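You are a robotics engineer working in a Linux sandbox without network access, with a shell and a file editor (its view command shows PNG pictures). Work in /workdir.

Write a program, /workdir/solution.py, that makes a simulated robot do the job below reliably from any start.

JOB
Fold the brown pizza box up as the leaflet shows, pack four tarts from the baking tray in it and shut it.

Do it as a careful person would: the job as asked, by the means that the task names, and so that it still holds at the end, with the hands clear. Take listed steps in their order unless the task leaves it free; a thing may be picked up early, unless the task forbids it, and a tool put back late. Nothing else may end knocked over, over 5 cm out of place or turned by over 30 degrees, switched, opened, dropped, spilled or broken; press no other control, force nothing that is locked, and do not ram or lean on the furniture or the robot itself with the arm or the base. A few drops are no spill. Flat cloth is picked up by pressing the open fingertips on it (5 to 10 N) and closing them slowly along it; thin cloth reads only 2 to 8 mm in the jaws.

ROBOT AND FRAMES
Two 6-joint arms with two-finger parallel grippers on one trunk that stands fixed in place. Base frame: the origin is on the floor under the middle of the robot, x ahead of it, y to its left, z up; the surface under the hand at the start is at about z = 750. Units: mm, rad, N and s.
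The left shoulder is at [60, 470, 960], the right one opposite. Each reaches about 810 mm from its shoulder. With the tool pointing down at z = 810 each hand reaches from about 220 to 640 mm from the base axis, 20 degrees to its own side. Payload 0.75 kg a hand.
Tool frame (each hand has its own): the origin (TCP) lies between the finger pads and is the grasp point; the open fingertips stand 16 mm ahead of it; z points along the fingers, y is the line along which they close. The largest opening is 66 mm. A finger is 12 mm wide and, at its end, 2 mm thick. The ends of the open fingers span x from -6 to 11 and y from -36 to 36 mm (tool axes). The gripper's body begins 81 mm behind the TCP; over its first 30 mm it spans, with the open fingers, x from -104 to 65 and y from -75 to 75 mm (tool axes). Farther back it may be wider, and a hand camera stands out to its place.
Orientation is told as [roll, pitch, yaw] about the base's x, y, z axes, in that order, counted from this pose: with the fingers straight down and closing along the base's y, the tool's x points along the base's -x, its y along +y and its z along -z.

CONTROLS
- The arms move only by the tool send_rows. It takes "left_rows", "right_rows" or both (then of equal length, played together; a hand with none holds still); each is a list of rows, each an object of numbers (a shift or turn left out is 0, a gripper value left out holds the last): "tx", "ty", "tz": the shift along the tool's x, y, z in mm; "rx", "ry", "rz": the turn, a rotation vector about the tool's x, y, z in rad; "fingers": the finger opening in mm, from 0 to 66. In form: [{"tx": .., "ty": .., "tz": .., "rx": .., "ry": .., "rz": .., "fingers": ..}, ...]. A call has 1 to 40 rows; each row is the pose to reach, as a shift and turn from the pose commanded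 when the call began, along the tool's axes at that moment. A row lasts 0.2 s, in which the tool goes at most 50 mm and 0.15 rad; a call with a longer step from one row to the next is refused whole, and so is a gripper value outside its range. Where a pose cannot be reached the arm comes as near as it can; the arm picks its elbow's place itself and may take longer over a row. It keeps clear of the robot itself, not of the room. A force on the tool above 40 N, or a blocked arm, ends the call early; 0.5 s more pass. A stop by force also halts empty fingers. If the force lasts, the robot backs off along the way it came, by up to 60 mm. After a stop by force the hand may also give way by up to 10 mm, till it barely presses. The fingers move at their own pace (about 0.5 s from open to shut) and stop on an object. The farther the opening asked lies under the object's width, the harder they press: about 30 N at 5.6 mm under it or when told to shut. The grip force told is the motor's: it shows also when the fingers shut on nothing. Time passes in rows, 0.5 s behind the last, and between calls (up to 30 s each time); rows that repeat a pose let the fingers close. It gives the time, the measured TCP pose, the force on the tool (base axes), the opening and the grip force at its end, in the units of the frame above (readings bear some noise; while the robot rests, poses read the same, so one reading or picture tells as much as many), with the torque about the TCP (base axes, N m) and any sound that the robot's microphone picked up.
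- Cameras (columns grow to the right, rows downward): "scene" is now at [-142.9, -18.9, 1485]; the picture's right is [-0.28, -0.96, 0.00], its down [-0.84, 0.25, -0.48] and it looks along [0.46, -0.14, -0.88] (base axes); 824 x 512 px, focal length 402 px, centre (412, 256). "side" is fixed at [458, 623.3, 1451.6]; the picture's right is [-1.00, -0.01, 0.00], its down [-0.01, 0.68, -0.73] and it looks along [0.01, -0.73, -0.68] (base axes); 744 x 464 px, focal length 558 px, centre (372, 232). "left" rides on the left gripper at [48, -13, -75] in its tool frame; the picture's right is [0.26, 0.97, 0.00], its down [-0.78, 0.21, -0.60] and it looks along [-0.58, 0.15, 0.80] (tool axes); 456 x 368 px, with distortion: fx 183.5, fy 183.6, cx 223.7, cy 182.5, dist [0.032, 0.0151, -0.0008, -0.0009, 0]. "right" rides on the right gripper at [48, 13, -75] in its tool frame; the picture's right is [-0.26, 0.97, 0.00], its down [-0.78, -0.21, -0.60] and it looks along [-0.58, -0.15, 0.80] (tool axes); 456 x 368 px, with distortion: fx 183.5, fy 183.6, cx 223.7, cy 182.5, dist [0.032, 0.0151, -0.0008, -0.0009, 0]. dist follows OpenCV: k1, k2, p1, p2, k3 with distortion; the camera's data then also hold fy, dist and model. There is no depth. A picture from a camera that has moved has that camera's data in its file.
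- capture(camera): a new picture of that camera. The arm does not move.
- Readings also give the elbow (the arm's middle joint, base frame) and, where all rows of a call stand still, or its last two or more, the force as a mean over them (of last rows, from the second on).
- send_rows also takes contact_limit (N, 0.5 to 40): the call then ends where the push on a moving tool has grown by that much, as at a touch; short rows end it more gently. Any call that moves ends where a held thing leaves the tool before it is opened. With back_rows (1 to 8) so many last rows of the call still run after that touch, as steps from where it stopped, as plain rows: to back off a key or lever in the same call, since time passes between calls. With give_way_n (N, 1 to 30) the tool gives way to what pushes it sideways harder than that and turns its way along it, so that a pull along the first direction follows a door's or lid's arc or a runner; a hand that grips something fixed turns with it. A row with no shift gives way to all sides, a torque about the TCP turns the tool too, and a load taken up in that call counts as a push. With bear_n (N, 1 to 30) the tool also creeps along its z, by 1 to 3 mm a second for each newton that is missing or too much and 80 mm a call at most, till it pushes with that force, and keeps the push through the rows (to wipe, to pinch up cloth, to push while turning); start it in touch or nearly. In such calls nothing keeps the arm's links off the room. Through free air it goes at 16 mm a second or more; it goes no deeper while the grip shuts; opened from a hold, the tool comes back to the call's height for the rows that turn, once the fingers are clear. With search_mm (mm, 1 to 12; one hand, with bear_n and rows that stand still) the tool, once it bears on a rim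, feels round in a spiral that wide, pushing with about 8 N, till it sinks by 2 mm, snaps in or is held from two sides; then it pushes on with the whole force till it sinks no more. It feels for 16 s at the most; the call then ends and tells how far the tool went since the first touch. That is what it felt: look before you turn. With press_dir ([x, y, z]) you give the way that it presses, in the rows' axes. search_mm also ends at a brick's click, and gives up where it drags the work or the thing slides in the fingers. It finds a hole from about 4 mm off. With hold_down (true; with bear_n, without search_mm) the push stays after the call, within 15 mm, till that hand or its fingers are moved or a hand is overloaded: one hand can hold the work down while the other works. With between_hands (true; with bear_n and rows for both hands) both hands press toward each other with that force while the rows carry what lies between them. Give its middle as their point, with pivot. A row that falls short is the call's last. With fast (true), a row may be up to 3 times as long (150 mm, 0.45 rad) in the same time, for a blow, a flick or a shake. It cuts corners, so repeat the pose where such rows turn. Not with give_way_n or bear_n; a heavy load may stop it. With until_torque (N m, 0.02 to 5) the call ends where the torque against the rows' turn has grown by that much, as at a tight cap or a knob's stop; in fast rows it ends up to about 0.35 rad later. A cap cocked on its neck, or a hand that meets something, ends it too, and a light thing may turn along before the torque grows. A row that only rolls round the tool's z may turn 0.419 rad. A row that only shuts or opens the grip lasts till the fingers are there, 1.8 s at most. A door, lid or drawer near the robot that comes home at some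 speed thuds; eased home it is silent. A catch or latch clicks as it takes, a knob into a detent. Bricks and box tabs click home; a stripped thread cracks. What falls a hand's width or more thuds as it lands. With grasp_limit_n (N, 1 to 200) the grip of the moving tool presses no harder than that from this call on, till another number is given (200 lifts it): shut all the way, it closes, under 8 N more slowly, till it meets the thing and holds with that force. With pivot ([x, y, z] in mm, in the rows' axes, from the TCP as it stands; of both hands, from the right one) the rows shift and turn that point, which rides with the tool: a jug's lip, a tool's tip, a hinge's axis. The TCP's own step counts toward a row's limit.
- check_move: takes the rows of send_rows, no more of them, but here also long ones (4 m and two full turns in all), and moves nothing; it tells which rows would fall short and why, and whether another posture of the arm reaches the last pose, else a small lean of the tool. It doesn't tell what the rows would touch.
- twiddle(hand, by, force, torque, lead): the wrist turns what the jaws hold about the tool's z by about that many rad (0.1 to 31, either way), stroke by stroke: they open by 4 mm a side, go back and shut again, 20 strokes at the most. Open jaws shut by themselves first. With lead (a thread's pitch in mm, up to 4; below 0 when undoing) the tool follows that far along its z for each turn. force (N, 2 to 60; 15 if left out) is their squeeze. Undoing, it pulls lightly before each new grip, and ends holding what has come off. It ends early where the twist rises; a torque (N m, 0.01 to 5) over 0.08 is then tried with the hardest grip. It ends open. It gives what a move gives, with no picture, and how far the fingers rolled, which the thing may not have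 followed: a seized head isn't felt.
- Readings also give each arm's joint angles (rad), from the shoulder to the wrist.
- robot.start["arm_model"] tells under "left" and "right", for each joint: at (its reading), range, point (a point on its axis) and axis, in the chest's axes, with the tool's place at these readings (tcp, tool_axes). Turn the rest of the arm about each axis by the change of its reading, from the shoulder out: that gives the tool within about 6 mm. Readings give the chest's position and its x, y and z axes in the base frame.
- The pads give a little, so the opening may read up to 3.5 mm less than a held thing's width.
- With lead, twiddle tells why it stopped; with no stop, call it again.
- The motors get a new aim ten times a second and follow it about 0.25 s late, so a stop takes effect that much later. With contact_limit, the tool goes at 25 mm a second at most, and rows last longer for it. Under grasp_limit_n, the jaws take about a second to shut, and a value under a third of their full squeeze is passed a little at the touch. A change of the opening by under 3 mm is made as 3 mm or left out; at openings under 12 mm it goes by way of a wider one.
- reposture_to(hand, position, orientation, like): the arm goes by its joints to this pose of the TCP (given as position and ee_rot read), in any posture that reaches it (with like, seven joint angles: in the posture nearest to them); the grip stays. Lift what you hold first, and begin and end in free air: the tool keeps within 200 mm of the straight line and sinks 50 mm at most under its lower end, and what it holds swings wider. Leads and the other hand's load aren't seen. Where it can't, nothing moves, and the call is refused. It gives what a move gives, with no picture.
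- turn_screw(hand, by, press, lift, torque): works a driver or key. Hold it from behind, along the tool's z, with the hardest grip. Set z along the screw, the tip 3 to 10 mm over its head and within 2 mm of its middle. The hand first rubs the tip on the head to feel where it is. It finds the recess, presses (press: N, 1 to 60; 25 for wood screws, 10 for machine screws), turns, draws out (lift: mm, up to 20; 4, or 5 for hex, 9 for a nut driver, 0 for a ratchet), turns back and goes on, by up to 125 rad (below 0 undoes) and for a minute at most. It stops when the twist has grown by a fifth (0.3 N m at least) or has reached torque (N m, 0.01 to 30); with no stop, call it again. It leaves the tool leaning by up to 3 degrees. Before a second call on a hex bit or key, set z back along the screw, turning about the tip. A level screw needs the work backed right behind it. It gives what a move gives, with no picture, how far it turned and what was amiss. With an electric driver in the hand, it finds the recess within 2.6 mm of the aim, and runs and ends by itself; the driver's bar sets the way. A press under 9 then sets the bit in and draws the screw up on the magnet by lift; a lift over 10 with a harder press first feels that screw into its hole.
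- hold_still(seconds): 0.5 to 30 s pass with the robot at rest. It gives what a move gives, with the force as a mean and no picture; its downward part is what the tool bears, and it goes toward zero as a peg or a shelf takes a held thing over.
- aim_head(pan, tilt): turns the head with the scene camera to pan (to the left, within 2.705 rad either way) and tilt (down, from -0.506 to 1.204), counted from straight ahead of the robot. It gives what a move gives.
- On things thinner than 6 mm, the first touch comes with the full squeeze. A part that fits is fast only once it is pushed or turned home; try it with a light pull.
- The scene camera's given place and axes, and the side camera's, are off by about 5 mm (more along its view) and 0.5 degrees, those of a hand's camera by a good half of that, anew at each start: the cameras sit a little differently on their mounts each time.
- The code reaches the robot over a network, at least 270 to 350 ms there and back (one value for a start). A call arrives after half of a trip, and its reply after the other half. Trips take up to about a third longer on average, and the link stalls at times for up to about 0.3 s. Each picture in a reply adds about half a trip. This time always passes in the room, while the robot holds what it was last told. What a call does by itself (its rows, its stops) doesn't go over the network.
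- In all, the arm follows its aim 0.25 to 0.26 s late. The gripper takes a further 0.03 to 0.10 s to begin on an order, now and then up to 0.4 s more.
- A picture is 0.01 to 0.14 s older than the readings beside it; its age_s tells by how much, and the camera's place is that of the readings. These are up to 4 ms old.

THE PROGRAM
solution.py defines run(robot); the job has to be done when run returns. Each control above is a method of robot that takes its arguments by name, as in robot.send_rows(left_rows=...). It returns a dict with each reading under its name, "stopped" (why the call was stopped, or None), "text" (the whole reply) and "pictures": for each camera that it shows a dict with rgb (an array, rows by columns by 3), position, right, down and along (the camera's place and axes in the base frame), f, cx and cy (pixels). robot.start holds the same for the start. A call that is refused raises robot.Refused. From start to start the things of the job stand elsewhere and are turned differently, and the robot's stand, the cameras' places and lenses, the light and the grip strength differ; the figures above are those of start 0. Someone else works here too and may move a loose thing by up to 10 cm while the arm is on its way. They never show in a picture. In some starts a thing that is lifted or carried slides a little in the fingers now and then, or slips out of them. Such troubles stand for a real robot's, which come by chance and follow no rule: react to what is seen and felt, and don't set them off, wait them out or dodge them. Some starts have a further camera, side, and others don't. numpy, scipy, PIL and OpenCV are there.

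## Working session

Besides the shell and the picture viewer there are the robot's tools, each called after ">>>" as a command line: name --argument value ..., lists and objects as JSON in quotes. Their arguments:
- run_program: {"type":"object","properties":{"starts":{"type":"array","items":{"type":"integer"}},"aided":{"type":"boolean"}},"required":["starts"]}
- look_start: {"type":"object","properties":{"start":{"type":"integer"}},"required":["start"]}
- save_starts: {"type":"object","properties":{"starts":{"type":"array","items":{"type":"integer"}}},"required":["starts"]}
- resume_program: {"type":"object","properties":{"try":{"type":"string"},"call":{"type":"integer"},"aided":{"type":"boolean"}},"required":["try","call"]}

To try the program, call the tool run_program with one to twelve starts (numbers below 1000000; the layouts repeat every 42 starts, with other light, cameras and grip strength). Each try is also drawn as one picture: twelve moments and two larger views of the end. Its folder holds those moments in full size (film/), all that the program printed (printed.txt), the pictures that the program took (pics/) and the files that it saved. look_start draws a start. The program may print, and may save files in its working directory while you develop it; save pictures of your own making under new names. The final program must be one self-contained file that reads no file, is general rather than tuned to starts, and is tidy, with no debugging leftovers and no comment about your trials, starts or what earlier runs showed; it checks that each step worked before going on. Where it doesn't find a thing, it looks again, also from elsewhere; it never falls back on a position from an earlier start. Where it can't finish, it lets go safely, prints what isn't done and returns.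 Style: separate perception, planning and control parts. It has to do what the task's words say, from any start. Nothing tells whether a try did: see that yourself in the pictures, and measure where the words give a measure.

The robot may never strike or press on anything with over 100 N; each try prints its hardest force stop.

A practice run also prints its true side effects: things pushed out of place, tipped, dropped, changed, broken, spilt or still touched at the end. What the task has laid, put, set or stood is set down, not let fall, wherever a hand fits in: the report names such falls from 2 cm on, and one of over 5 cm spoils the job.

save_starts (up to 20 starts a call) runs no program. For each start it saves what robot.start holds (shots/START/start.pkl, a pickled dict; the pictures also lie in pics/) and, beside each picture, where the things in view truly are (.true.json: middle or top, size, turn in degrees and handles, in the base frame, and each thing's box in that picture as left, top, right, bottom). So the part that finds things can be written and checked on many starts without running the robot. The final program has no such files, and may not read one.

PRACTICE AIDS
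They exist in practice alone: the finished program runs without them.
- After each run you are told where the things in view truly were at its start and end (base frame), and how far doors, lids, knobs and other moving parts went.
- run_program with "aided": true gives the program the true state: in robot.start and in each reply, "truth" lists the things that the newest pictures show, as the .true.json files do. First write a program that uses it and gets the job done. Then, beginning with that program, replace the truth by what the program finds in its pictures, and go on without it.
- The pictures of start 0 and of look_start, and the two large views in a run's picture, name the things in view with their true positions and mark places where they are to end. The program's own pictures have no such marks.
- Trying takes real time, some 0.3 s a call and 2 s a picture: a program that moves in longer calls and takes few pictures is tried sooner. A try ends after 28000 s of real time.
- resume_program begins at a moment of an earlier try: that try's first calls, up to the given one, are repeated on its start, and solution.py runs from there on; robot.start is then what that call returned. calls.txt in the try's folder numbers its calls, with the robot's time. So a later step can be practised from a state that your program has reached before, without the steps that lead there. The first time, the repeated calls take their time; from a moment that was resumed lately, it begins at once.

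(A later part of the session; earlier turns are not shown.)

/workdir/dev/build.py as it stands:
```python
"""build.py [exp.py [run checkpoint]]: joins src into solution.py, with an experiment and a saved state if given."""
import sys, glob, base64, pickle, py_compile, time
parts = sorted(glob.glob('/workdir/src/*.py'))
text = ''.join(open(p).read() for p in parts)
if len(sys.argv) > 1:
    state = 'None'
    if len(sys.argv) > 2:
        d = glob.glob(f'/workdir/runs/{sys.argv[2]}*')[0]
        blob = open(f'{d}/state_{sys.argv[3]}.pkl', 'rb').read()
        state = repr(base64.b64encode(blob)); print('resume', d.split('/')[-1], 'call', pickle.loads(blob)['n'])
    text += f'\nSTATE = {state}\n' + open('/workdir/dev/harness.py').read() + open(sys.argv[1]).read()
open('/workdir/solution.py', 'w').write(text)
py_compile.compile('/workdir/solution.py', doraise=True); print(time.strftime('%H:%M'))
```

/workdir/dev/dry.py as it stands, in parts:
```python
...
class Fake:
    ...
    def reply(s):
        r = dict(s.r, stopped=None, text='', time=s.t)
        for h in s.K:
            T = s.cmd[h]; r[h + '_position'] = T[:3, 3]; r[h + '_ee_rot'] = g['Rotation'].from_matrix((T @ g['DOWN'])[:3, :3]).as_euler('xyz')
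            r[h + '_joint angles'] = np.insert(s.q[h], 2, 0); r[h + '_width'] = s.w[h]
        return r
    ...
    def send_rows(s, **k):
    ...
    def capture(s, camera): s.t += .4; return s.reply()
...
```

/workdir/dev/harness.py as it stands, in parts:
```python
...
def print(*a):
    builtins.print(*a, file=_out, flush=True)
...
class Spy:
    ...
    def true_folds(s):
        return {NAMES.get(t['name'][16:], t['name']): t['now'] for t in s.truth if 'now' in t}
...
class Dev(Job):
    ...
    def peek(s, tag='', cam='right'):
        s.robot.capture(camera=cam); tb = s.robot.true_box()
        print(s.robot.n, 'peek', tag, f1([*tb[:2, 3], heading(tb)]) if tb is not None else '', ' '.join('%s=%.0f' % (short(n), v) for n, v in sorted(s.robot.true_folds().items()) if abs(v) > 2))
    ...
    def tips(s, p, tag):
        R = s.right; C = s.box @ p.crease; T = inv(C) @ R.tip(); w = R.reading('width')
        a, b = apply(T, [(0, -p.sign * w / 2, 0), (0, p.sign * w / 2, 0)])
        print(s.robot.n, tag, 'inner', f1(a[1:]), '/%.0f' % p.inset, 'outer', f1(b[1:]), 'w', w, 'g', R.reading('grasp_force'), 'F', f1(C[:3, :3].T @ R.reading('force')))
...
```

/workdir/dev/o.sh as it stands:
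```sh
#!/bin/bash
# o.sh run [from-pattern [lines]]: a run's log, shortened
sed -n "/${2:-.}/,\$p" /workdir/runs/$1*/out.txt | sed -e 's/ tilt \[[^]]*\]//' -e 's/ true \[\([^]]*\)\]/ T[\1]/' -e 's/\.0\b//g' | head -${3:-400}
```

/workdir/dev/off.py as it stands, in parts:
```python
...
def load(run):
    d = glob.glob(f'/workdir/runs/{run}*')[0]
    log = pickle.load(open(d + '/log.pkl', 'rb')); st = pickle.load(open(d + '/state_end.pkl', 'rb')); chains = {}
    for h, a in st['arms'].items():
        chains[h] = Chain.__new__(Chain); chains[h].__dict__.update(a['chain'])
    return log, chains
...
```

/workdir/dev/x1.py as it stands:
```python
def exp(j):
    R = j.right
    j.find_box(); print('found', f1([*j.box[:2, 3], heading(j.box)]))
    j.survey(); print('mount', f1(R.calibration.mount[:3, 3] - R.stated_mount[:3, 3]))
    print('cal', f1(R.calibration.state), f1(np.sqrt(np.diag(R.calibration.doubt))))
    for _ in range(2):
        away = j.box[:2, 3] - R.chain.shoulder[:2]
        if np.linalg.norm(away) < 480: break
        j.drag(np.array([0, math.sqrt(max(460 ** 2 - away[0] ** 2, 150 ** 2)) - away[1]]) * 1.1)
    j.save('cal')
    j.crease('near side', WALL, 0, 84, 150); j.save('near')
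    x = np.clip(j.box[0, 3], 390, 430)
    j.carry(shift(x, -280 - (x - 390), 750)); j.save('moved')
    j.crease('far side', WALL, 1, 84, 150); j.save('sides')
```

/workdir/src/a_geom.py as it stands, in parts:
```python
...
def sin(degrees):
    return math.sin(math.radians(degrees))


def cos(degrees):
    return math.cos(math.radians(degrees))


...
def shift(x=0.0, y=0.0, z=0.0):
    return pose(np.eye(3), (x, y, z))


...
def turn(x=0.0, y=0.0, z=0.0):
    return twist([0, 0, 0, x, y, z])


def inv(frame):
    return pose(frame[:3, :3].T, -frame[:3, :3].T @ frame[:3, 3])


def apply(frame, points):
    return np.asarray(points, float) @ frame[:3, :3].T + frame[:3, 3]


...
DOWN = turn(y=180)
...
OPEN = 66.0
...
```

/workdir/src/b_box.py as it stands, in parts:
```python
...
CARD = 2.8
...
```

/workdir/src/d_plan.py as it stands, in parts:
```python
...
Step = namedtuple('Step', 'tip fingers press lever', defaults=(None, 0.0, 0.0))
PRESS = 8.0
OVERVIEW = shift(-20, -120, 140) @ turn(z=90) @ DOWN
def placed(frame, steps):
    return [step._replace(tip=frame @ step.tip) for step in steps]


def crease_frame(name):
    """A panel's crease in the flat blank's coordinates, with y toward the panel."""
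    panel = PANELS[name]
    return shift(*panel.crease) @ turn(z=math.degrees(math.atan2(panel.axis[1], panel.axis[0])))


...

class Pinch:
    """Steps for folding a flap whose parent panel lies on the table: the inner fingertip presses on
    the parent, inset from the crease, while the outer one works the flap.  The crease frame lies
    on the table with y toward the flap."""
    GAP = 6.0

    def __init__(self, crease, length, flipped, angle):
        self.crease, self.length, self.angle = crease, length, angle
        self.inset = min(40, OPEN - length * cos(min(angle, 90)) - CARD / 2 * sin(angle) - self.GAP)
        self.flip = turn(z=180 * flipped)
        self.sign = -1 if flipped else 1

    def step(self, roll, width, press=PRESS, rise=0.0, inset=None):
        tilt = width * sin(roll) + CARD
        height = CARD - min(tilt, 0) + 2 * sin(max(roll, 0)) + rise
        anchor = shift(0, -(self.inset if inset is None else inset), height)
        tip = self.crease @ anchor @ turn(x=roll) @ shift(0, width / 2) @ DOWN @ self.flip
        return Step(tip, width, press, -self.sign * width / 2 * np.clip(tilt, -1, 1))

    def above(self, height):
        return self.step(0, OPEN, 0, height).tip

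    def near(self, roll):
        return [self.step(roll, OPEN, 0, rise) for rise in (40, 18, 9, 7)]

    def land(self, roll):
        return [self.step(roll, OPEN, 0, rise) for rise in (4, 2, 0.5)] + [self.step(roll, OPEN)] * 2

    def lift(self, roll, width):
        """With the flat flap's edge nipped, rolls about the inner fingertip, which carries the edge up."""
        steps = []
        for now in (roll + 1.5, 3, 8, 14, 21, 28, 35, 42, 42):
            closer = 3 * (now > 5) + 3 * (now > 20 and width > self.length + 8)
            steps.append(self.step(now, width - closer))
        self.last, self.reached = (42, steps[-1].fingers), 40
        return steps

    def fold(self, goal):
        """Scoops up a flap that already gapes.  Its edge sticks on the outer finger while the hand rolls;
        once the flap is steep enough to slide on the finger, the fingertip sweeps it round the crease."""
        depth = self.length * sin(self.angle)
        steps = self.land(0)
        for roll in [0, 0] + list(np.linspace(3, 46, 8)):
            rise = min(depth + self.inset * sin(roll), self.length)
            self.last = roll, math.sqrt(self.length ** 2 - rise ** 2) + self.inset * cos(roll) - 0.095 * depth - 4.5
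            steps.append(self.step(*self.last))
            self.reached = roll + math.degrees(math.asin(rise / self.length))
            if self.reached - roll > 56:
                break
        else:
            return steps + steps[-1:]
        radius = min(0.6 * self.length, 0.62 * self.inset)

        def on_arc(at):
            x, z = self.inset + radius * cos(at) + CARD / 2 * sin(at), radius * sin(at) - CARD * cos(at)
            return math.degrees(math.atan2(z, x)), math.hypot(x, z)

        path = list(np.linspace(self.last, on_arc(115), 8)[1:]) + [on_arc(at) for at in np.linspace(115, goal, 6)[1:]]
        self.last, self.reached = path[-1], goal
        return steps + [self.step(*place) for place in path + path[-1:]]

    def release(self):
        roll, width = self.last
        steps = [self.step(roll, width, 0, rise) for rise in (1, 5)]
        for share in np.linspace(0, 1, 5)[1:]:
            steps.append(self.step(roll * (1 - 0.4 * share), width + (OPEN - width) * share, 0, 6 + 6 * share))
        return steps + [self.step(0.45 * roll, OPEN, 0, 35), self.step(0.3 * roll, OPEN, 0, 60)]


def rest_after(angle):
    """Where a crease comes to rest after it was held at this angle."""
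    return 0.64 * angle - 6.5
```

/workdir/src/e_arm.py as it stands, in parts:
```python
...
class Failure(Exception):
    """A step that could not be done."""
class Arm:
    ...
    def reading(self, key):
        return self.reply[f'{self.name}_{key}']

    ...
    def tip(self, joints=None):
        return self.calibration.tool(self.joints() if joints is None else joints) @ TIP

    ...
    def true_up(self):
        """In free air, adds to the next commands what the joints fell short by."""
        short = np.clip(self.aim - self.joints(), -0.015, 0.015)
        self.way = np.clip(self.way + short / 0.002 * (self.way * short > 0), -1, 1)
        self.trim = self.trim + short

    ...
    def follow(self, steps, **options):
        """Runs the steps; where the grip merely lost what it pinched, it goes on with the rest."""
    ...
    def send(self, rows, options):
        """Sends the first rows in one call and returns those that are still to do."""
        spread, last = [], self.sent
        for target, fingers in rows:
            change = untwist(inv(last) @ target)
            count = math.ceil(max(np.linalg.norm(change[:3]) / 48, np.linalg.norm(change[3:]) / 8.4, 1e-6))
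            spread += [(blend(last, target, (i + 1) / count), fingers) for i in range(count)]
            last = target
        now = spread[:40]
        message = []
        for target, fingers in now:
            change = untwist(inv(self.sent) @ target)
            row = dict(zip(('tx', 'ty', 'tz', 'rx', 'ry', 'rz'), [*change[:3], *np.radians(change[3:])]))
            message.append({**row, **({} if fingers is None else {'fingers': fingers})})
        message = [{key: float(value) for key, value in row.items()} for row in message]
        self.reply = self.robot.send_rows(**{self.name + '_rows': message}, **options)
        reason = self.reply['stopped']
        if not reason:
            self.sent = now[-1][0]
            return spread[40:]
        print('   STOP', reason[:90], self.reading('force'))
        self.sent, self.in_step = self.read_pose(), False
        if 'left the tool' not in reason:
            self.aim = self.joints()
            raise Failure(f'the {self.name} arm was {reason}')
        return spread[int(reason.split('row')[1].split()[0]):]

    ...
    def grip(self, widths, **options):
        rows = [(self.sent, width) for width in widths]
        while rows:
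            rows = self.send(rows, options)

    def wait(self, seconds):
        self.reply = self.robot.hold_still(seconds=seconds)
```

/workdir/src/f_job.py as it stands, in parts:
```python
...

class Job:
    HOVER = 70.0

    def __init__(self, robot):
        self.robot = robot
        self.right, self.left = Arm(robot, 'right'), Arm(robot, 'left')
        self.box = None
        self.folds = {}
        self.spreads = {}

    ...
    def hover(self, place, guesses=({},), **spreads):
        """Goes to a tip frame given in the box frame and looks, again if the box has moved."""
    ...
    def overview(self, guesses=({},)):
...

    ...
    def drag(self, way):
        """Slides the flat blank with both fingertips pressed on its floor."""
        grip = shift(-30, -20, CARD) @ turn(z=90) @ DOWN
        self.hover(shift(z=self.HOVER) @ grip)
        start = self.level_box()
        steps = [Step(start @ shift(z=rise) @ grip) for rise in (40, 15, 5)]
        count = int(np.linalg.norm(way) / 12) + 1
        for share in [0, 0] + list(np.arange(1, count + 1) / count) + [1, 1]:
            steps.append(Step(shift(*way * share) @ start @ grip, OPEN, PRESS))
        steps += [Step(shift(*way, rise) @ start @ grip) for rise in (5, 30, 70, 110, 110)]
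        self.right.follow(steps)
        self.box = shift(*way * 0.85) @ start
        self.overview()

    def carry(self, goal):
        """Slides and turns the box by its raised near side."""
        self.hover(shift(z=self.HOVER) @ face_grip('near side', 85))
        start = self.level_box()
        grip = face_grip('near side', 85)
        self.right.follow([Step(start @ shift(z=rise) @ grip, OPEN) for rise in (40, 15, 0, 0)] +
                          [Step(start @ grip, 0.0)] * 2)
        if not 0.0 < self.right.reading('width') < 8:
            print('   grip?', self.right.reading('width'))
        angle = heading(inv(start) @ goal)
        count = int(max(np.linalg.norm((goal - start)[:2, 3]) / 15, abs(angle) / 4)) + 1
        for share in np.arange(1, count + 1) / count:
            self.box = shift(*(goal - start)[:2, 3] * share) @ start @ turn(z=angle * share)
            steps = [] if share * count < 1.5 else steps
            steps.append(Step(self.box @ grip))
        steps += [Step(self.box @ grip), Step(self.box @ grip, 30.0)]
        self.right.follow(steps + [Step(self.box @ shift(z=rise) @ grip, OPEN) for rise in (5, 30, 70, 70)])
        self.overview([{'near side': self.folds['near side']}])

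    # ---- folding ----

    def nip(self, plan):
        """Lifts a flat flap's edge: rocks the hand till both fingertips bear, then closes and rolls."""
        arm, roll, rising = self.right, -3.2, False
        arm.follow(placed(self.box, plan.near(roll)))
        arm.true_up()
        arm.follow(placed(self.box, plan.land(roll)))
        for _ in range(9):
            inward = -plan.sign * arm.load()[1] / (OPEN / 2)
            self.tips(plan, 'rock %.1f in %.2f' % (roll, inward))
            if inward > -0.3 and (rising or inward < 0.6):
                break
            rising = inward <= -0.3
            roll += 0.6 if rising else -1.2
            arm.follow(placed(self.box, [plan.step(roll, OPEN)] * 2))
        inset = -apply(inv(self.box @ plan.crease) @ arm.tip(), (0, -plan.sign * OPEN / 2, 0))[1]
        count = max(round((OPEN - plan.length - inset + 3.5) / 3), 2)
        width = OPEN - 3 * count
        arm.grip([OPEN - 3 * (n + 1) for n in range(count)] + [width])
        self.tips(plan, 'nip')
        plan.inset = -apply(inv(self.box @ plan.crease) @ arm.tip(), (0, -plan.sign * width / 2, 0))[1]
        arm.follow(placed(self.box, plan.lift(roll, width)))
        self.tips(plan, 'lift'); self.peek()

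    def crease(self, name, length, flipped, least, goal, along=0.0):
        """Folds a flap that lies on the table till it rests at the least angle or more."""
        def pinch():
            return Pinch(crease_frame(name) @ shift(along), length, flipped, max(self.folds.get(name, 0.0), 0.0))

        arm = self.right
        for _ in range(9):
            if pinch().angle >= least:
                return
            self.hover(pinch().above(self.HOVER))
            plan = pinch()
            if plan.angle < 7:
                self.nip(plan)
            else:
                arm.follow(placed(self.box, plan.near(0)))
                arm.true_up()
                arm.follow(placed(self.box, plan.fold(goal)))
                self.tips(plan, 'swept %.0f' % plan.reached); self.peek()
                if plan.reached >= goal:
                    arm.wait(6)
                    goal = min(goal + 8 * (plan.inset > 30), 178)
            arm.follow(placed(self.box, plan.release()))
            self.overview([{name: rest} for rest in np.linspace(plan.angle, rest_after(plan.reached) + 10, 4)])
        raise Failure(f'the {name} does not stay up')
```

>>> resume_program --try "016_start2" --call 7 --aided true

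```text
start 2: the program ran to its end; ended at 84 s after 58 calls; force stops 0; side effects: none; picture: runs/017_start2/film.png
truly, at the start (base frame, mm): brown pizza box middle [375.0, -146.0, 751.0], turned 164.0 degrees; tart middle [459.0, 284.0, 764.0], turned 160.0 degrees; brown pizza box inside top [374.0, -148.0, 753.0], turned 164.0 degrees; tart middle [390.0, 187.0, 764.0], turned 10.0 degrees; tart middle [376.0, 270.0, 764.0], turned 110.0 degrees; tart middle [473.0, 201.0, 764.0], turned 60.0 degrees; brown pizza box right side middle [268.0, -115.0, 751.0], turned to 0.0 degrees (shut 90.0, open 0.0); brown pizza box front wall middle [407.0, -35.0, 751.0], turned to -0.0 degrees (shut 90.0, open 0.0); brown pizza box right front ear middle [301.0, -2.0, 751.0], turned to -0.0 degrees (shut 90.0, open 0.0); brown pizza box wall top middle [415.0, -9.0, 751.0], turned to -0.0 degrees (shut 90.0, open 0.0); brown pizza box inner wall middle [422.0, 17.0, 751.0], turned to 0.0 degrees (shut 90.0, open 0.0); brown pizza box back wall middle [342.0, -257.0, 751.0], turned to -0.0 degrees (shut 90.0, open 0.0); brown pizza box left side middle [481.0, -177.0, 751.0], turned to 0.0 degrees (shut 90.0, open 0.0); brown pizza box right back ear middle [236.0, -226.0, 751.0], turned to 0.0 degrees (shut 90.0, open 0.0); brown pizza box left front ear middle [514.0, -64.0, 751.0], turned to -0.0 degrees (shut 90.0, open 0.0); baking tray middle [424.0, 236.0, 754.0], turned 10.0 degrees
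truly, at the end (base frame, mm): brown pizza box middle [371.0, -145.0, 751.0], turned 164.0 degrees; tart middle [459.0, 284.0, 764.0], turned 160.0 degrees; brown pizza box inside top [371.0, -147.0, 753.0], turned 164.0 degrees; tart middle [390.0, 187.0, 764.0], turned 10.0 degrees; tart middle [376.0, 270.0, 764.0], turned 110.0 degrees; tart middle [473.0, 201.0, 764.0], turned 60.0 degrees; brown pizza box right side middle [265.0, -115.0, 752.0], turned to 0.2 degrees (shut 90.0, open 0.0); brown pizza box right front ear middle [297.0, -2.0, 752.0], turned to 0.0 degrees (shut 90.0, open 0.0); brown pizza box right back ear middle [234.0, -226.0, 752.0], turned to 0.1 degrees (shut 90.0, open 0.0); brown pizza box front wall middle [403.0, -34.0, 752.0], turned to 0.0 degrees (shut 90.0, open 0.0); brown pizza box back wall middle [340.0, -257.0, 752.0], turned to 0.0 degrees (shut 90.0, open 0.0); brown pizza box wall top middle [410.0, -7.0, 752.0], turned to -0.0 degrees (shut 90.0, open 0.0); brown pizza box inner wall middle [418.0, 18.0, 752.0], turned to -0.0 degrees (shut 90.0, open 0.0); brown pizza box left side middle [478.0, -175.0, 752.0], turned to 0.0 degrees (shut 90.0, open 0.0); brown pizza box right lid wing middle [212.0, -339.0, 752.0], turned to 0.0 degrees (shut 90.0, open 0.0); brown pizza box left front ear middle [510.0, -62.0, 752.0], turned to 0.0 degrees (shut 90.0, open 0.0)
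truly, parts that move: brown pizza box right side turns from 90 (shut) to 0 (open) degrees: 0 at the start, 0 to 15.4 on the way, 0.2 at the end; brown pizza box front wall turns from 90 (shut) to 0 (open) degrees: -0 at the start, -0 to -0 on the way, 0 at the end; brown pizza box right front ear turns from 90 (shut) to 0 (open) degrees: -0 at the start, -0 to -0 on the way, 0 at the end; brown pizza box wall top turns from 90 (shut) to 0 (open) degrees: -0 at the start, -0 to -0 on the way, -0 at the end; brown pizza box inner wall turns from 90 (shut) to 0 (open) degrees: 0 at the start, 0 to 0 on the way, -0 at the end; brown pizza box back wall turns from 90 (shut) to 0 (open) degrees: -0 at the start, -0 to 0.1 on the way, 0 at the end; brown pizza box left side turns from 90 (shut) to 0 (open) degrees: 0 at the start, 0 to 0 on the way, 0 at the end; brown pizza box right back ear turns from 90 (shut) to 0 (open) degrees: 0 at the start, 0 to 0.1 on the way, 0.1 at the end
```

```bash
cd /workdir && dev/o.sh 017 | grep -v look | sed -z 's/\n       / ns=/g'
```

```text
14 nip 57 inner [-10.1 2.1] /12 outer [48.7 -0.1] w 58.9 g 7.6 F [-0.2 -1.3 7.5]
15 A[-0.5] inner [-10.1 2] /9 outer [48.8 1.2] w 58.9 g 6.5 F [-3.2 0.2 14.8] ns=2
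17 A[1] inner [-10 2.3] /9 outer [48.9 3] w 58.9 g 6.8 F [-2.8 0.4 14.2] ns=3.9
19 A[3] inner [-9.8 2.4] /9 outer [48.7 5.2] w 58.5 g 6.4 F [-2.3 0.3 9.6] ns=6.4
21 A[6] inner [-9.8 2.2] /9 outer [48.4 7.7] w 58.5 g 5.8 F [-2.2 0.4 10.9] ns=9.5
23 A[10] inner [-9.7 2.5] /9 outer [46.1 11.8] w 56.6 g 0 F [-2.9 0.2 9.2] ns=0
31 nip 57 inner [-10.6 2] /12 outer [48.7 -0.7] w 59.3 g 5.3 F [-0.7 -0.4 13.2]
32 B[4, 10] inner [-10.2 2.6] /9 outer [45.8 12.4] w 56.9 g 0 F [-1.8 1.2 12.6] ns=0
34 B[16] inner [-10.2 2.7] /9 outer [44.6 17.9] w 56.9 g 0.1 F [-3.3 0.7 11.9] ns=0
43 nip 57 inner [-10.4 2.2] /12 outer [48.5 -0.1] w 58.9 g 4.3 F [-1.4 -0.2 18.2]
44 C[-0.5] inner [-10.2 2] /9 outer [48.3 1.5] w 58.5 g 3.9 F [-2.5 -0.3 20.6] ns=2.3
46 C[1] inner [-10.3 2.4] /9 outer [48.2 3.3] w 58.5 g 3.6 F [-1.7 1 16] ns=4.2
48 C[3] inner [-10.1 2.3] /9 outer [48.3 5.2] w 58.5 g 3.1 F [-2.6 0.9 17.4] ns=6.5
50 C[6] inner [-10.2 2.5] /9 outer [46.8 8.3] w 57.3 g 0.1 F [-1 -0.7 16.7] ns=0.3
52 C[10] inner [-10.1 2.6] /9 outer [46 12.1] w 56.9 g 0.1 F [-2.5 0.2 18.1] ns=0.3
60 nip 57 inner [-10.9 1.9] /12 outer [48.3 -0.8] w 59.3 g 8.1 F [-0.6 0.2 16.5]
61 D[4, 10] inner [-10.8 2.4] /10 outer [47.2 12.5] w 58.9 g 7.2 F [-1.8 1.5 17.3] ns=15.4
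63 D[16] inner [-10.6 2.6] /10 outer [43.5 18.1] w 56.2 g 0 F [-3.9 -0.6 18.5] ns=0.2
saved end 65
real 52 s
```

```bash
cd /workdir && cat > dev/x2.py <<'EOF'
def exp(j):
    arm = j.right
    def setup(name, fl, press):
        P = lambda: Pinch(crease_frame(name), 48, fl, max(j.folds.get(name, 0), 0))
        j.hover(P().above(70))
        plan = P(); roll, rising = -3.2, False
        arm.follow(placed(j.box, plan.near(roll))); arm.true_up()
        arm.follow(placed(j.box, plan.land(roll)))
        for _ in range(9):
            force, lever = arm.load(); inward = -plan.sign * lever / (OPEN / 2)
            press += 0.6 * (14 - force)
            if force > 9:
                if inward > -0.3 and (rising or inward < 0.6): break
                rising = inward <= -0.3; roll += 0.6 if rising else -1.2
            arm.follow(placed(j.box, [plan.step(roll, OPEN, press)] * 2))
        j.tips(plan, 'set %.1f' % press)
        return plan, roll, press
    for name, fl, bear, limit in (('near side', 0, 14, 12), ('far side', 1, 14, 12)):
        plan, roll, press = setup(name, fl, 8)
        arm.grip([63, 60, 57, 54, 51, 51], grasp_limit_n=limit); j.tips(plan, 'nip')
        w = arm.reading('width')
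        plan.inset = -apply(inv(j.box @ plan.crease) @ arm.tip(), (0, -plan.sign * w / 2, 0))[1]
        for g in ([0, 5, 12], [19], [26], [33], [40]):
            down = arm.sent[:3, :3].T @ [0, 0, -1]
            arm.follow([s._replace(fingers=None) for s in placed(j.box, [plan.step(r, w, press) for r in g])], bear_n=bear, press_dir=down.tolist())
            j.tips(plan, str(g)); print(arm.reply['text'][:300].replace('\n', ' | ') if g[-1] == 12 else ''); j.robot.capture(camera='right'); print('      ', j.robot.true_folds().get(name))
        plan.last = g[-1], arm.reading('width')
        arm.follow(placed(j.box, plan.release())); arm.in_step = False
        j.overview([{name: x} for x in (0, 20)])
EOF
python3 dev/build.py dev/x2.py 016_start2 cal
```

```text
resume 016_start2 call 7
18:27
```

>>> resume_program --try "016_start2" --call 7 --aided true

```text
start 2: the program ran to its end; ended at 86 s after 44 calls; force stops 0; side effects: none; picture: runs/018_start2/film.png
truly, at the start (base frame, mm): brown pizza box middle [375.0, -146.0, 751.0], turned 164.0 degrees; tart middle [459.0, 284.0, 764.0], turned 160.0 degrees; brown pizza box inside top [374.0, -148.0, 753.0], turned 164.0 degrees; tart middle [390.0, 187.0, 764.0], turned 10.0 degrees; tart middle [376.0, 270.0, 764.0], turned 110.0 degrees; tart middle [473.0, 201.0, 764.0], turned 60.0 degrees; brown pizza box right side middle [268.0, -115.0, 751.0], turned to 0.0 degrees (shut 90.0, open 0.0); brown pizza box front wall middle [407.0, -35.0, 751.0], turned to -0.0 degrees (shut 90.0, open 0.0); brown pizza box right front ear middle [301.0, -2.0, 751.0], turned to -0.0 degrees (shut 90.0, open 0.0); brown pizza box wall top middle [415.0, -9.0, 751.0], turned to -0.0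 degrees (shut 90.0, open 0.0); brown pizza box inner wall middle [422.0, 17.0, 751.0], turned to 0.0 degrees (shut 90.0, open 0.0); brown pizza box back wall middle [342.0, -257.0, 751.0], turned to -0.0 degrees (shut 90.0, open 0.0); brown pizza box left side middle [481.0, -177.0, 751.0], turned to 0.0 degrees (shut 90.0, open 0.0); brown pizza box right back ear middle [236.0, -226.0, 751.0], turned to 0.0 degrees (shut 90.0, open 0.0); brown pizza box left front ear middle [514.0, -64.0, 751.0], turned to -0.0 degrees (shut 90.0, open 0.0); baking tray middle [424.0, 236.0, 754.0], turned 10.0 degrees
truly, at the end (base frame, mm): brown pizza box middle [372.0, -145.0, 751.0], turned 164.0 degrees; tart middle [459.0, 284.0, 764.0], turned 160.0 degrees; brown pizza box inside top [372.0, -146.0, 753.0], turned 164.0 degrees; tart middle [390.0, 187.0, 764.0], turned 10.0 degrees; tart middle [376.0, 270.0, 764.0], turned 110.0 degrees; tart middle [473.0, 201.0, 764.0], turned 60.0 degrees; brown pizza box back wall middle [340.0, -256.0, 752.0], turned to 0.0 degrees (shut 90.0, open 0.0); brown pizza box right back ear middle [234.0, -225.0, 753.0], turned to 0.0 degrees (shut 90.0, open 0.0); brown pizza box lid middle [309.0, -362.0, 752.0], turned to -0.0 degrees (shut 90.0, open 0.0); brown pizza box left back ear middle [446.0, -286.0, 755.0], turned to 0.0 degrees (shut 90.0, open 0.0); brown pizza box right lid wing middle [212.0, -337.0, 752.0], turned to 0.0 degrees (shut 90.0, open 0.0); brown pizza box right side middle [266.0, -114.0, 753.0], turned to 2.4 degrees (shut 90.0, open 0.0); brown pizza box left lid wing middle [405.0, -393.0, 752.0], turned to 0.0 degrees (shut 90.0, open 0.0); brown pizza box left side middle [478.0, -176.0, 755.0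], turned to 7.2 degrees (shut 90.0, open 0.0); brown pizza box lid flap middle [280.0, -464.0, 751.0], turned to -0.0 degrees (shut 90.0, open 0.0); brown pizza box front wall middle [404.0, -34.0, 752.0], turned to 0.1 degrees (shut 90.0, open 0.0)
truly, parts that move: brown pizza box right side turns from 90 (shut) to 0 (open) degrees: 0 at the start, 0 to 16.9 on the way, 2.4 at the end; brown pizza box front wall turns from 90 (shut) to 0 (open) degrees: -0 at the start, -0 to 0.1 on the way, 0.1 at the end; brown pizza box right front ear turns from 90 (shut) to 0 (open) degrees: -0 at the start, -0 to -0 on the way, -0 at the end; brown pizza box wall top turns from 90 (shut) to 0 (open) degrees: -0 at the start, -0 to -0 on the way, -0 at the end; brown pizza box inner wall turns from 90 (shut) to 0 (open) degrees: 0 at the start, 0 to 0 on the way, -0 at the end; brown pizza box back wall turns from 90 (shut) to 0 (open) degrees: -0 at the start, -0 to 0.1 on the way, 0 at the end; brown pizza box left side turns from 90 (shut) to 0 (open) degrees: 0 at the start, 0 to 27 on the way, 7.2 at the end; brown pizza box right back ear turns from 90 (shut) to 0 (open) degrees: 0 at the start, 0 to 0.1 on the way, 0 at the end
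```

```bash
cd /workdir && dev/o.sh 018 | grep -v '^$' | sed -z 's/\n       / ns=/g'; tail -22 runs/018*/calls.txt | head -12 | tr '\n' ';'
```

```text
9 look 93/1 box [375.2 -151.3 750 -16.7] T[375 -146 -16] 
13 set 9.4 inner [-11 2] /12 outer [54.8 -0.4] w 65.9 g 0.1 F [-4.4 1 11]
14 nip inner [-9.2 1.9] /12 outer [48 0.1] w 57.3 g 11.3 F [-3.1 -0.6 14.8]
15 [0, 5, 12] inner [-9.2 2.4] /9 outer [46.2 14.1] w 56.6 g 9.3 F [-5.5 2.3 17.7]
time: 32.3 | left_position: [365.7, 200.2, 1040.6] | left_ee_rot: [0.009, 0.014, -0.004] | left_force: [1.1, 0.1, 0.6] | left_ft_torque: [-0.02, 0, -0.01] | left_width: 65.9 | left_grasp_force: 0.1 | left_joint angles: [0.721, 0.176, 0, 1.41, 0.003, 1.573, 0.717] | left_elbow: [143, 397, 1245.1] | right_posit ns=16.9
17 [19] inner [-8.5 3] /9 outer [39.5 19.3] w 50.7 g 0 F [-2.2 0.3 12.8] ns=2.3
19 [26] inner [-8.4 3.1] /9 outer [36.9 25] w 50.3 g 0 F [-4.5 0.1 15] ns=2.3
21 [33] inner [-8.5 3.4] /9 outer [33.4 30.5] w 49.9 g 0 F [-4.4 -0.3 15.8] ns=2.3
23 [40] inner [-8.6 3.9] /9 outer [29.9 35.6] w 49.9 g 0.1 F [-3.8 1.3 12.7] ns=2.3
28 look 143/20 box [375.5 -149.8 750.1 -17] T[375 -145 -16] ns=4(2)
30 look 75/1 box [375 -150.4 749.9 -17] T[375 -145 -16] ns=4(2)
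36 set 19.3 inner [-13.4 2.1] /12 outer [52.4 -0.5] w 65.9 g 0.1 F [-2.5 2.2 14.5]
37 nip inner [-12.4 2] /12 outer [48.4 -0.2] w 60.8 g 11.7 F [-0.5 -0.3 12.9]
38 [0, 5, 12] inner [-12 2.1] /12 outer [46.5 14.3] w 59.7 g 12.1 F [-1.7 1.2 15.2]
time: 73.1 | left_position: [365.7, 200.1, 1040.6] | left_ee_rot: [0.007, 0.014, -0.004] | left_force: [-0.2, 1.1, -0.3] | left_ft_torque: [0.01, 0, 0] | left_width: 65.9 | left_grasp_force: 0.1 | left_joint angles: [0.721, 0.176, 0, 1.41, 0.005, 1.573, 0.717] | left_elbow: [143, 397, 1245.1] | right_positi ns=18.3
40 [19] inner [-12.3 2.1] /12 outer [43.5 20.9] w 58.9 g 9.2 F [-1.6 1.1 15.3] ns=7.2
42 [26] inner [-10.1 2] /12 outer [35.3 23.6] w 50.3 g 0 F [-0.2 0.1 16.7] ns=7.2
44 [33] inner [-9.9 2.3] /12 outer [32.3 28.9] w 49.9 g 0 F [-0.1 -0.9 14.4] ns=7.2
46 [40] inner [-10.1 2.1] /12 outer [28.1 33.6] w 49.5 g 0 F [2.6 -2.9 21.8] ns=7.2
51 look 146/20 box [372.2 -152.3 750.7 -16.6] T[372 -145 -16] ns=4(2) fs=6(7)
saved end 51
real 59 s
30 47.9 s capture;31 49.8 s send_rows;32 51.6 s send_rows;33 52.9 s send_rows;34 54.1 s send_rows;35 55.4 s send_rows;36 56.6 s send_rows;37 71.1 s send_rows;38 73.1 s send_rows;39 73.5 s capture;40 74.7 s send_rows;41 75.1 s capture;
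```

```bash
cd /workdir && python3 - <<'EOF'
p='/workdir/src/d_plan.py'; s=open(p).read()
a=s.index("class Pinch:"); b=s.index("def rest_after")
s=s[:a]+'''class Pinch:
    """Steps for folding a flap whose parent panel lies on the table: the inner fingertip presses on
    the parent, inset from the crease, while the outer one works the flap.  The crease frame lies
    on the table with y toward the flap."""
    GAP, SQUEEZE = 6.0, 7.0

    def __init__(self, crease, length, flipped, angle):
        self.crease, self.length, self.angle = crease, length, angle
        self.reach = length * cos(min(angle, 90)) + CARD / 2 * sin(angle)
        self.inset = min(40, OPEN - self.reach - self.GAP)
        self.flip = turn(z=180 * flipped)
        self.sign = -1 if flipped else 1
        self.last, self.reached = (0, OPEN), angle

    def step(self, roll, width, press=PRESS, rise=0.0, squeeze=0.0):
        tilt = width * sin(roll) + CARD
        anchor = shift(0, -self.inset, CARD - min(tilt, 0) + 2 * sin(max(roll, 0)) + rise)
        tip = self.crease @ anchor @ turn(x=roll) @ shift(0, width / 2) @ DOWN @ self.flip
        return Step(tip, max(width - squeeze, 0), press, -self.sign * width / 2 * np.clip(tilt, -1, 1))

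    def above(self, height):
        return self.step(0, OPEN, 0, height).tip

    def near(self, roll):
        return [self.step(roll, OPEN, 0, rise) for rise in (40, 18, 9, 7)]

    def land(self, roll):
        return [self.step(roll, OPEN, 0, 3), self.step(roll, OPEN, 0), self.step(roll, OPEN)]

    def nip(self):
        return self.reach + self.inset - self.SQUEEZE

    def anchor(self, tip, width):
        """Takes over where the fingers, at this tip frame and opening, have nipped the flap's edge."""
        inner = apply(inv(self.crease) @ tip, (0, -self.sign * width / 2, 0))[1]
        self.inset = max(width - self.reach + 0.095 * self.length * sin(self.angle), 4)
        self.crease = self.crease @ shift(y=inner + self.inset)

    def fold(self, roll, goal):
        """The nipped edge sticks on the outer finger while the hand rolls about the inner tip.  Once the
        flap is steep enough to slide on the finger, the outer tip sweeps it round the crease."""
        depth, steps = self.length * sin(self.angle), []
        for now in np.linspace(roll + 2, 46, 8):
            rise = min(depth + self.inset * sin(now), self.length)
            self.last = now, math.sqrt(self.length ** 2 - rise ** 2) + self.inset * cos(now) - 0.095 * depth
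            self.reached = now + math.degrees(math.asin(rise / self.length))
            steps.append(self.step(*self.last, squeeze=self.SQUEEZE * (self.angle < 40)))
            if self.reached - now > 55:
                break
        else:
            return steps
        radius = min(0.6 * self.length, 0.62 * self.inset)

        def on_arc(at):
            x, z = self.inset + radius * cos(at) + CARD / 2 * sin(at), radius * sin(at) - CARD * cos(at)
            return math.degrees(math.atan2(z, x)), math.hypot(x, z)

        path = list(np.linspace(self.last, on_arc(115), 7)[1:]) + [on_arc(at) for at in np.linspace(115, goal, 5)[1:]]
        self.last, self.reached = path[-1], goal
        return steps + [self.step(*place) for place in path]

    def release(self):
        roll, width = self.last
        steps = [self.step(roll, width, 0, rise)._replace(fingers=None) for rise in (1, 5)]
        for share in np.linspace(0, 1, 5)[1:]:
            steps.append(self.step(roll * (1 - 0.4 * share), width + (OPEN - width) * share, 0, 6 + 6 * share))
        return steps + [self.step(0.45 * roll, OPEN, 0, 35), self.step(0.3 * roll, OPEN, 0, 60)]


'''+s[b:]
s=s.replace("PRESS = 8.0","PRESS = 12.0")
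open(p,'w').write(s)

p='/workdir/src/e_arm.py'; s=open(p).read()
s=s.replace("""        self.reply = self.robot.send_rows(**{self.name + '_rows': message}, **options)
""","""        if 'bear_n' in options:
            options, self.in_step = {**options, 'press_dir': (-self.sent[2, :3]).tolist()}, False
        self.reply = self.robot.send_rows(**{self.name + '_rows': message}, **options)
""")
open(p,'w').write(s)

p='/workdir/src/f_job.py'; s=open(p).read()
s=s[:s.index('    # ---- folding ----')]+'''    # ---- folding ----

    def rock(self, plan, roll):
        """Rolls the pressing hand till both fingertips bear, and returns that roll."""
        arm, rising = self.right, False
        for _ in range(9):
            inward = -plan.sign * arm.load()[1] / (OPEN / 2)
            if inward > -0.3 and (rising or inward < 0.6):
                break
            rising = inward <= -0.3
            roll += 0.6 if rising else -1.2
            arm.follow(placed(self.box, [plan.step(roll, OPEN)]), bear_n=BEAR)
        return roll

    def pinch(self, plan, goal):
        """One stroke that folds a flap farther."""
        arm, roll = self.right, -3.0 if plan.angle < 10 else -0.5
        arm.follow(placed(self.box, plan.near(roll)))
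        arm.true_up()
        arm.follow(placed(self.box, plan.land(roll)), bear_n=BEAR, grasp_limit_n=NIP)
        self.tips(plan, 'land')
        if plan.angle < 10:
            roll = self.rock(plan, roll)
        if plan.angle < 40:
            arm.grip([OPEN - 4, plan.nip()])
            self.tips(plan, 'nip %.1f' % roll)
            plan.anchor(inv(self.box) @ arm.tip(), arm.reading('width'))
        arm.follow(placed(self.box, plan.fold(roll, goal)), bear_n=BEAR)
        self.tips(plan, 'swept %.0f' % plan.reached); self.peek()
        if plan.reached >= goal:
            arm.wait(6)
        arm.follow(placed(self.box, plan.release()))

    def crease(self, name, length, flipped, least, goal, along=0.0):
        """Folds a flap that lies on the table till it rests at the least angle or more."""
        def plan():
            return Pinch(crease_frame(name) @ shift(along), length, flipped, max(self.folds.get(name, 0.0), 0.0))

        guesses = ({},)
        for _ in range(9):
            if plan().angle >= least:
                return
            self.hover(plan().above(self.HOVER), guesses)
            stroke = plan()
            self.pinch(stroke, goal)
            guesses = [{name: rest} for rest in np.linspace(stroke.angle, rest_after(stroke.reached) + 8, 4)]
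            if stroke.angle > 4:
                self.overview(guesses)
                guesses = ({},)
            goal = min(goal + 8 * (stroke.inset > 30), 178)
        raise Failure(f'the {name} does not stay up')
'''
s=s.replace("class Job:\n","BEAR, NIP = 15.0, 13.0\n\n\nclass Job:\n")
s=s.replace("Step(shift(*way * share) @ start @ grip, OPEN, PRESS)","Step(shift(*way * share) @ start @ grip, OPEN, 9.0)")
s=s.replace("""                          [Step(start @ grip, 0.0)] * 2)""","""                          [Step(start @ grip, 0.0)], grasp_limit_n=200)""")
open(p,'w').write(s)
EOF
sed -i 's/84, 150)/80, 148)/g' dev/x1.py; python3 dev/build.py dev/x1.py && python3 dev/dry.py 0 | tail -3
```

```text
18:31
saved end 82
real 1 s
sim time 140.80000000000055
```

>>> run_program --starts '[0,5]' --aided true

```text
start 0: the program ran to its end; ended at 37 s after 18 calls; force stops 1, the hardest at 47 N; side effects: none; picture: runs/019_start0/film.png
truly, at the start (base frame, mm): brown pizza box middle [438.0, -149.0, 751.0], turned 156.0 degrees; tart middle [501.0, 224.0, 764.0], turned 87.0 degrees; brown pizza box inside top [438.0, -150.0, 753.0], turned 156.0 degrees; tart middle [564.0, 124.0, 764.0], turned 37.0 degrees; tart middle [583.0, 206.0, 764.0], turned 137.0 degrees; tart middle [482.0, 143.0, 764.0], turned -13.0 degrees; baking tray middle [532.0, 174.0, 754.0], turned -13.0 degrees; brown pizza box right front ear middle [385.0, 3.0, 751.0], turned to -0.0 degrees (shut 90.0, open 0.0); brown pizza box right side middle [337.0, -104.0, 751.0], turned to 0.0 degrees (shut 90.0, open 0.0); red towel middle [416.0, 440.0, 771.0], its own corners [[446.0, 491.0, 751.0], [460.0, 377.0, 751.0], [414.0, 402.0, 787.0], [389.0,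 546.0, 751.0]], 27% lying open; brown pizza box right back ear middle [291.0, -209.0, 751.0], turned to 0.0 degrees (shut 90.0, open 0.0); brown pizza box inner wall middle [508.0, 7.0, 751.0], turned to 0.0 degrees (shut 90.0, open 0.0); brown pizza box wall top middle [497.0, -18.0, 751.0], turned to -0.0 degrees (shut 90.0, open 0.0); brown pizza box front wall middle [486.0, -43.0, 751.0], turned to -0.0 degrees (shut 90.0, open 0.0); brown pizza box back wall middle [391.0, -255.0, 751.0], turned to -0.0 degrees (shut 90.0, open 0.0); brown pizza box right lid wing middle [253.0, -317.0, 751.0], turned to 0.0 degrees (shut 90.0, open 0.0)
truly, at the end (base frame, mm): brown pizza box middle [437.0, -211.0, 752.0], turned 158.0 degrees; tart middle [501.0, 224.0, 764.0], turned 87.0 degrees; brown pizza box inside top [436.0, -213.0, 753.0], turned 158.0 degrees; tart middle [564.0, 124.0, 764.0], turned 37.0 degrees; tart middle [583.0, 206.0, 764.0], turned 137.0 degrees; tart middle [482.0, 143.0, 764.0], turned -13.0 degrees; brown pizza box right side middle [335.0, -169.0, 752.0], turned to 0.1 degrees (shut 90.0, open 0.0); brown pizza box right front ear middle [379.0, -61.0, 752.0], turned to 0.1 degrees (shut 90.0, open 0.0); brown pizza box right back ear middle [291.0, -276.0, 752.0], turned to 0.1 degrees (shut 90.0, open 0.0); brown pizza box front wall middle [481.0, -104.0, 752.0], turned to 0.0 degrees (shut 90.0, open 0.0); brown pizza box back wall middle [393.0, -318.0, 751.0], turned to -0.0 degrees (shut 90.0, open 0.0); brown pizza box wall top middle [491.0, -79.0, 752.0], turned to 0.0 degrees (shut 90.0, open 0.0); brown pizza box inner wall middle [502.0, -54.0, 752.0], turned to 0.0 degrees (shut 90.0, open 0.0); brown pizza box left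 side middle [539.0, -253.0, 752.0], turned to 0.0 degrees (shut 90.0, open 0.0); brown pizza box right lid wing middle [257.0, -385.0, 752.0], turned to 0.0 degrees (shut 90.0, open 0.0); brown pizza box left front ear middle [584.0, -145.0, 752.0], turned to -0.0 degrees (shut 90.0, open 0.0)
truly, parts that move: brown pizza box right front ear turns from 90 (shut) to 0 (open) degrees: -0 at the start, -0 to 0.1 on the way, 0.1 at the end; brown pizza box right side turns from 90 (shut) to 0 (open) degrees: 0 at the start, 0 to 0.1 on the way, 0.1 at the end; brown pizza box right back ear turns from 90 (shut) to 0 (open) degrees: 0 at the start, 0 to 0.1 on the way, 0.1 at the end; brown pizza box inner wall turns from 90 (shut) to 0 (open) degrees: 0 at the start, 0 to 0 on the way, 0 at the end; brown pizza box wall top turns from 90 (shut) to 0 (open) degrees: -0 at the start, -0 to -0 on the way, 0 at the end; brown pizza box front wall turns from 90 (shut) to 0 (open) degrees: -0 at the start, -0 to -0 on the way, 0 at the end; brown pizza box back wall turns from 90 (shut) to 0 (open) degrees: -0 at the start, -0 to -0 on the way, -0 at the end; brown pizza box right lid wing turns from 90 (shut) to 0 (open) degrees: 0 at the start, 0 to 0 on the way, 0 at the end
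FAILURE the right arm was stopped in row 3 (right hand): the force on the tool passed its limit at 47 N (the readings are from after the stop); the commanded pose is now the measured one

start 5: the program ran to its end; ended at 19 s after 11 calls; force stops 1, the hardest at 52 N; side effects: none; picture: runs/019_start5/film.png
truly, at the start (base frame, mm): brown pizza box middle [415.0, -205.0, 751.0], turned 157.0 degrees; tart middle [436.0, 130.0, 764.0], turned -126.0 degrees; brown pizza box inside top [414.0, -206.0, 753.0], turned 157.0 degrees; tart middle [427.0, 47.0, 764.0], turned -176.0 degrees; tart middle [511.0, 38.0, 764.0], turned 84.0 degrees; tart middle [519.0, 122.0, 764.0], turned 134.0 degrees; brown pizza box right side middle [313.0, -161.0, 751.0], turned to -0.0 degrees (shut 90.0, open 0.0); brown pizza box right front ear middle [360.0, -53.0, 751.0], turned to -0.0 degrees (shut 90.0, open 0.0); brown pizza box right back ear middle [268.0, -267.0, 751.0], turned to 0.0 degrees (shut 90.0, open 0.0); brown pizza box front wall middle [461.0, -98.0, 751.0], turned to -0.0 degrees (shut 90.0, open 0.0); brown pizza box back wall middle [369.0, -311.0, 751.0], turned to -0.0 degrees (shut 90.0, open 0.0); baking tray middle [473.0, 84.0, 754.0], turned 84.0 degrees; brown pizza box wall top middle [471.0, -73.0, 751.0], turned to -0.0 degrees (shut 90.0, open 0.0); brown pizza box inner wall middle [482.0, -48.0, 751.0], turned to 0.0 degrees (shut 90.0, open 0.0); brown pizza box left side middle [517.0, -248.0, 751.0], turned to -0.0 degrees (shut 90.0, open 0.0); brown pizza box right lid wing middle [232.0, -376.0, 751.0], turned to 0.0 degrees (shut 90.0, open 0.0)
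truly, at the end (base frame, mm): brown pizza box middle [415.0, -205.0, 751.0], turned 157.0 degrees; tart middle [436.0, 130.0, 764.0], turned -126.0 degrees; brown pizza box inside top [414.0, -206.0, 753.0], turned 157.0 degrees; tart middle [427.0, 47.0, 764.0], turned -176.0 degrees; tart middle [511.0, 38.0, 764.0], turned 84.0 degrees; tart middle [519.0, 122.0, 764.0], turned 134.0 degrees; brown pizza box right side middle [313.0, -161.0, 751.0], turned to -0.0 degrees (shut 90.0, open 0.0); brown pizza box right front ear middle [360.0, -53.0, 751.0], turned to -0.0 degrees (shut 90.0, open 0.0); brown pizza box right back ear middle [268.0, -267.0, 751.0], turned to 0.0 degrees (shut 90.0, open 0.0); brown pizza box front wall middle [461.0, -98.0, 751.0], turned to -0.0 degrees (shut 90.0, open 0.0); brown pizza box back wall middle [369.0, -311.0, 751.0], turned to -0.0 degrees (shut 90.0, open 0.0); brown pizza box wall top middle [471.0, -73.0, 751.0], turned to -0.0 degrees (shut 90.0, open 0.0); brown pizza box inner wall middle [482.0, -48.0, 751.0], turned to 0.0 degrees (shut 90.0, open 0.0); brown pizza box left side middle [517.0, -248.0, 751.0], turned to -0.0 degrees (shut 90.0, open 0.0); brown pizza box right lid wing middle [232.0, -376.0, 751.0], turned to 0.0 degrees (shut 90.0, open 0.0); brown pizza box left front ear middle [563.0, -140.0, 751.0], turned to -0.0 degrees (shut 90.0, open 0.0)
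truly, parts that move: brown pizza box right side turns from 90 (shut) to 0 (open) degrees: -0 at the start, -0 to -0 on the way, -0 at the end; brown pizza box right front ear turns from 90 (shut) to 0 (open) degrees: -0 at the start, -0 to -0 on the way, -0 at the end; brown pizza box right back ear turns from 90 (shut) to 0 (open) degrees: 0 at the start, 0 to 0 on the way, 0 at the end; brown pizza box front wall turns from 90 (shut) to 0 (open) degrees: -0 at the start, -0 to -0 on the way, -0 at the end; brown pizza box back wall turns from 90 (shut) to 0 (open) degrees: -0 at the start, -0 to -0 on the way, -0 at the end; brown pizza box wall top turns from 90 (shut) to 0 (open) degrees: -0 at the start, -0 to -0 on the way, -0 at the end; brown pizza box inner wall turns from 90 (shut) to 0 (open) degrees: 0 at the start, 0 to 0 on the way, 0 at the end; brown pizza box left side turns from 90 (shut) to 0 (open) degrees: -0 at the start, -0 to -0 on the way, -0 at the end
FAILURE the right arm was stopped in row 3 (right hand): the force on the tool passed its limit at 52 N (the readings are from after the stop); the commanded pose is now the measured one
```

```bash
cd /workdir && python3 - <<'EOF'
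p='/workdir/src/d_plan.py'; s=open(p).read()
s=s.replace("PRESS = 12.0","PRESS = 9.0")
s=s.replace("return [self.step(roll, OPEN, 0, 3), self.step(roll, OPEN, 0), self.step(roll, OPEN)]","return [self.step(roll, OPEN, 0, rise) for rise in (4, 2, 0.5)] + [self.step(roll, OPEN, PRESS / 2), self.step(roll, OPEN)]")
open(p,'w').write(s)
p='/workdir/src/f_job.py'; s=open(p).read()
s=s.replace("""        arm.follow(placed(self.box, plan.land(roll)), bear_n=BEAR, grasp_limit_n=NIP)
""","""        arm.follow(placed(self.box, plan.land(roll)), grasp_limit_n=NIP)
        if arm.load()[0] < BEAR - 3:
            self.tips(plan, 'light')
            arm.follow(placed(self.box, [plan.step(roll, OPEN)] * 3), bear_n=BEAR)
""")
open(p,'w').write(s)
EOF
python3 dev/build.py dev/x1.py && python3 dev/dry.py 0 | tail -1
```

```text
18:34
sim time 152.20000000000027
```

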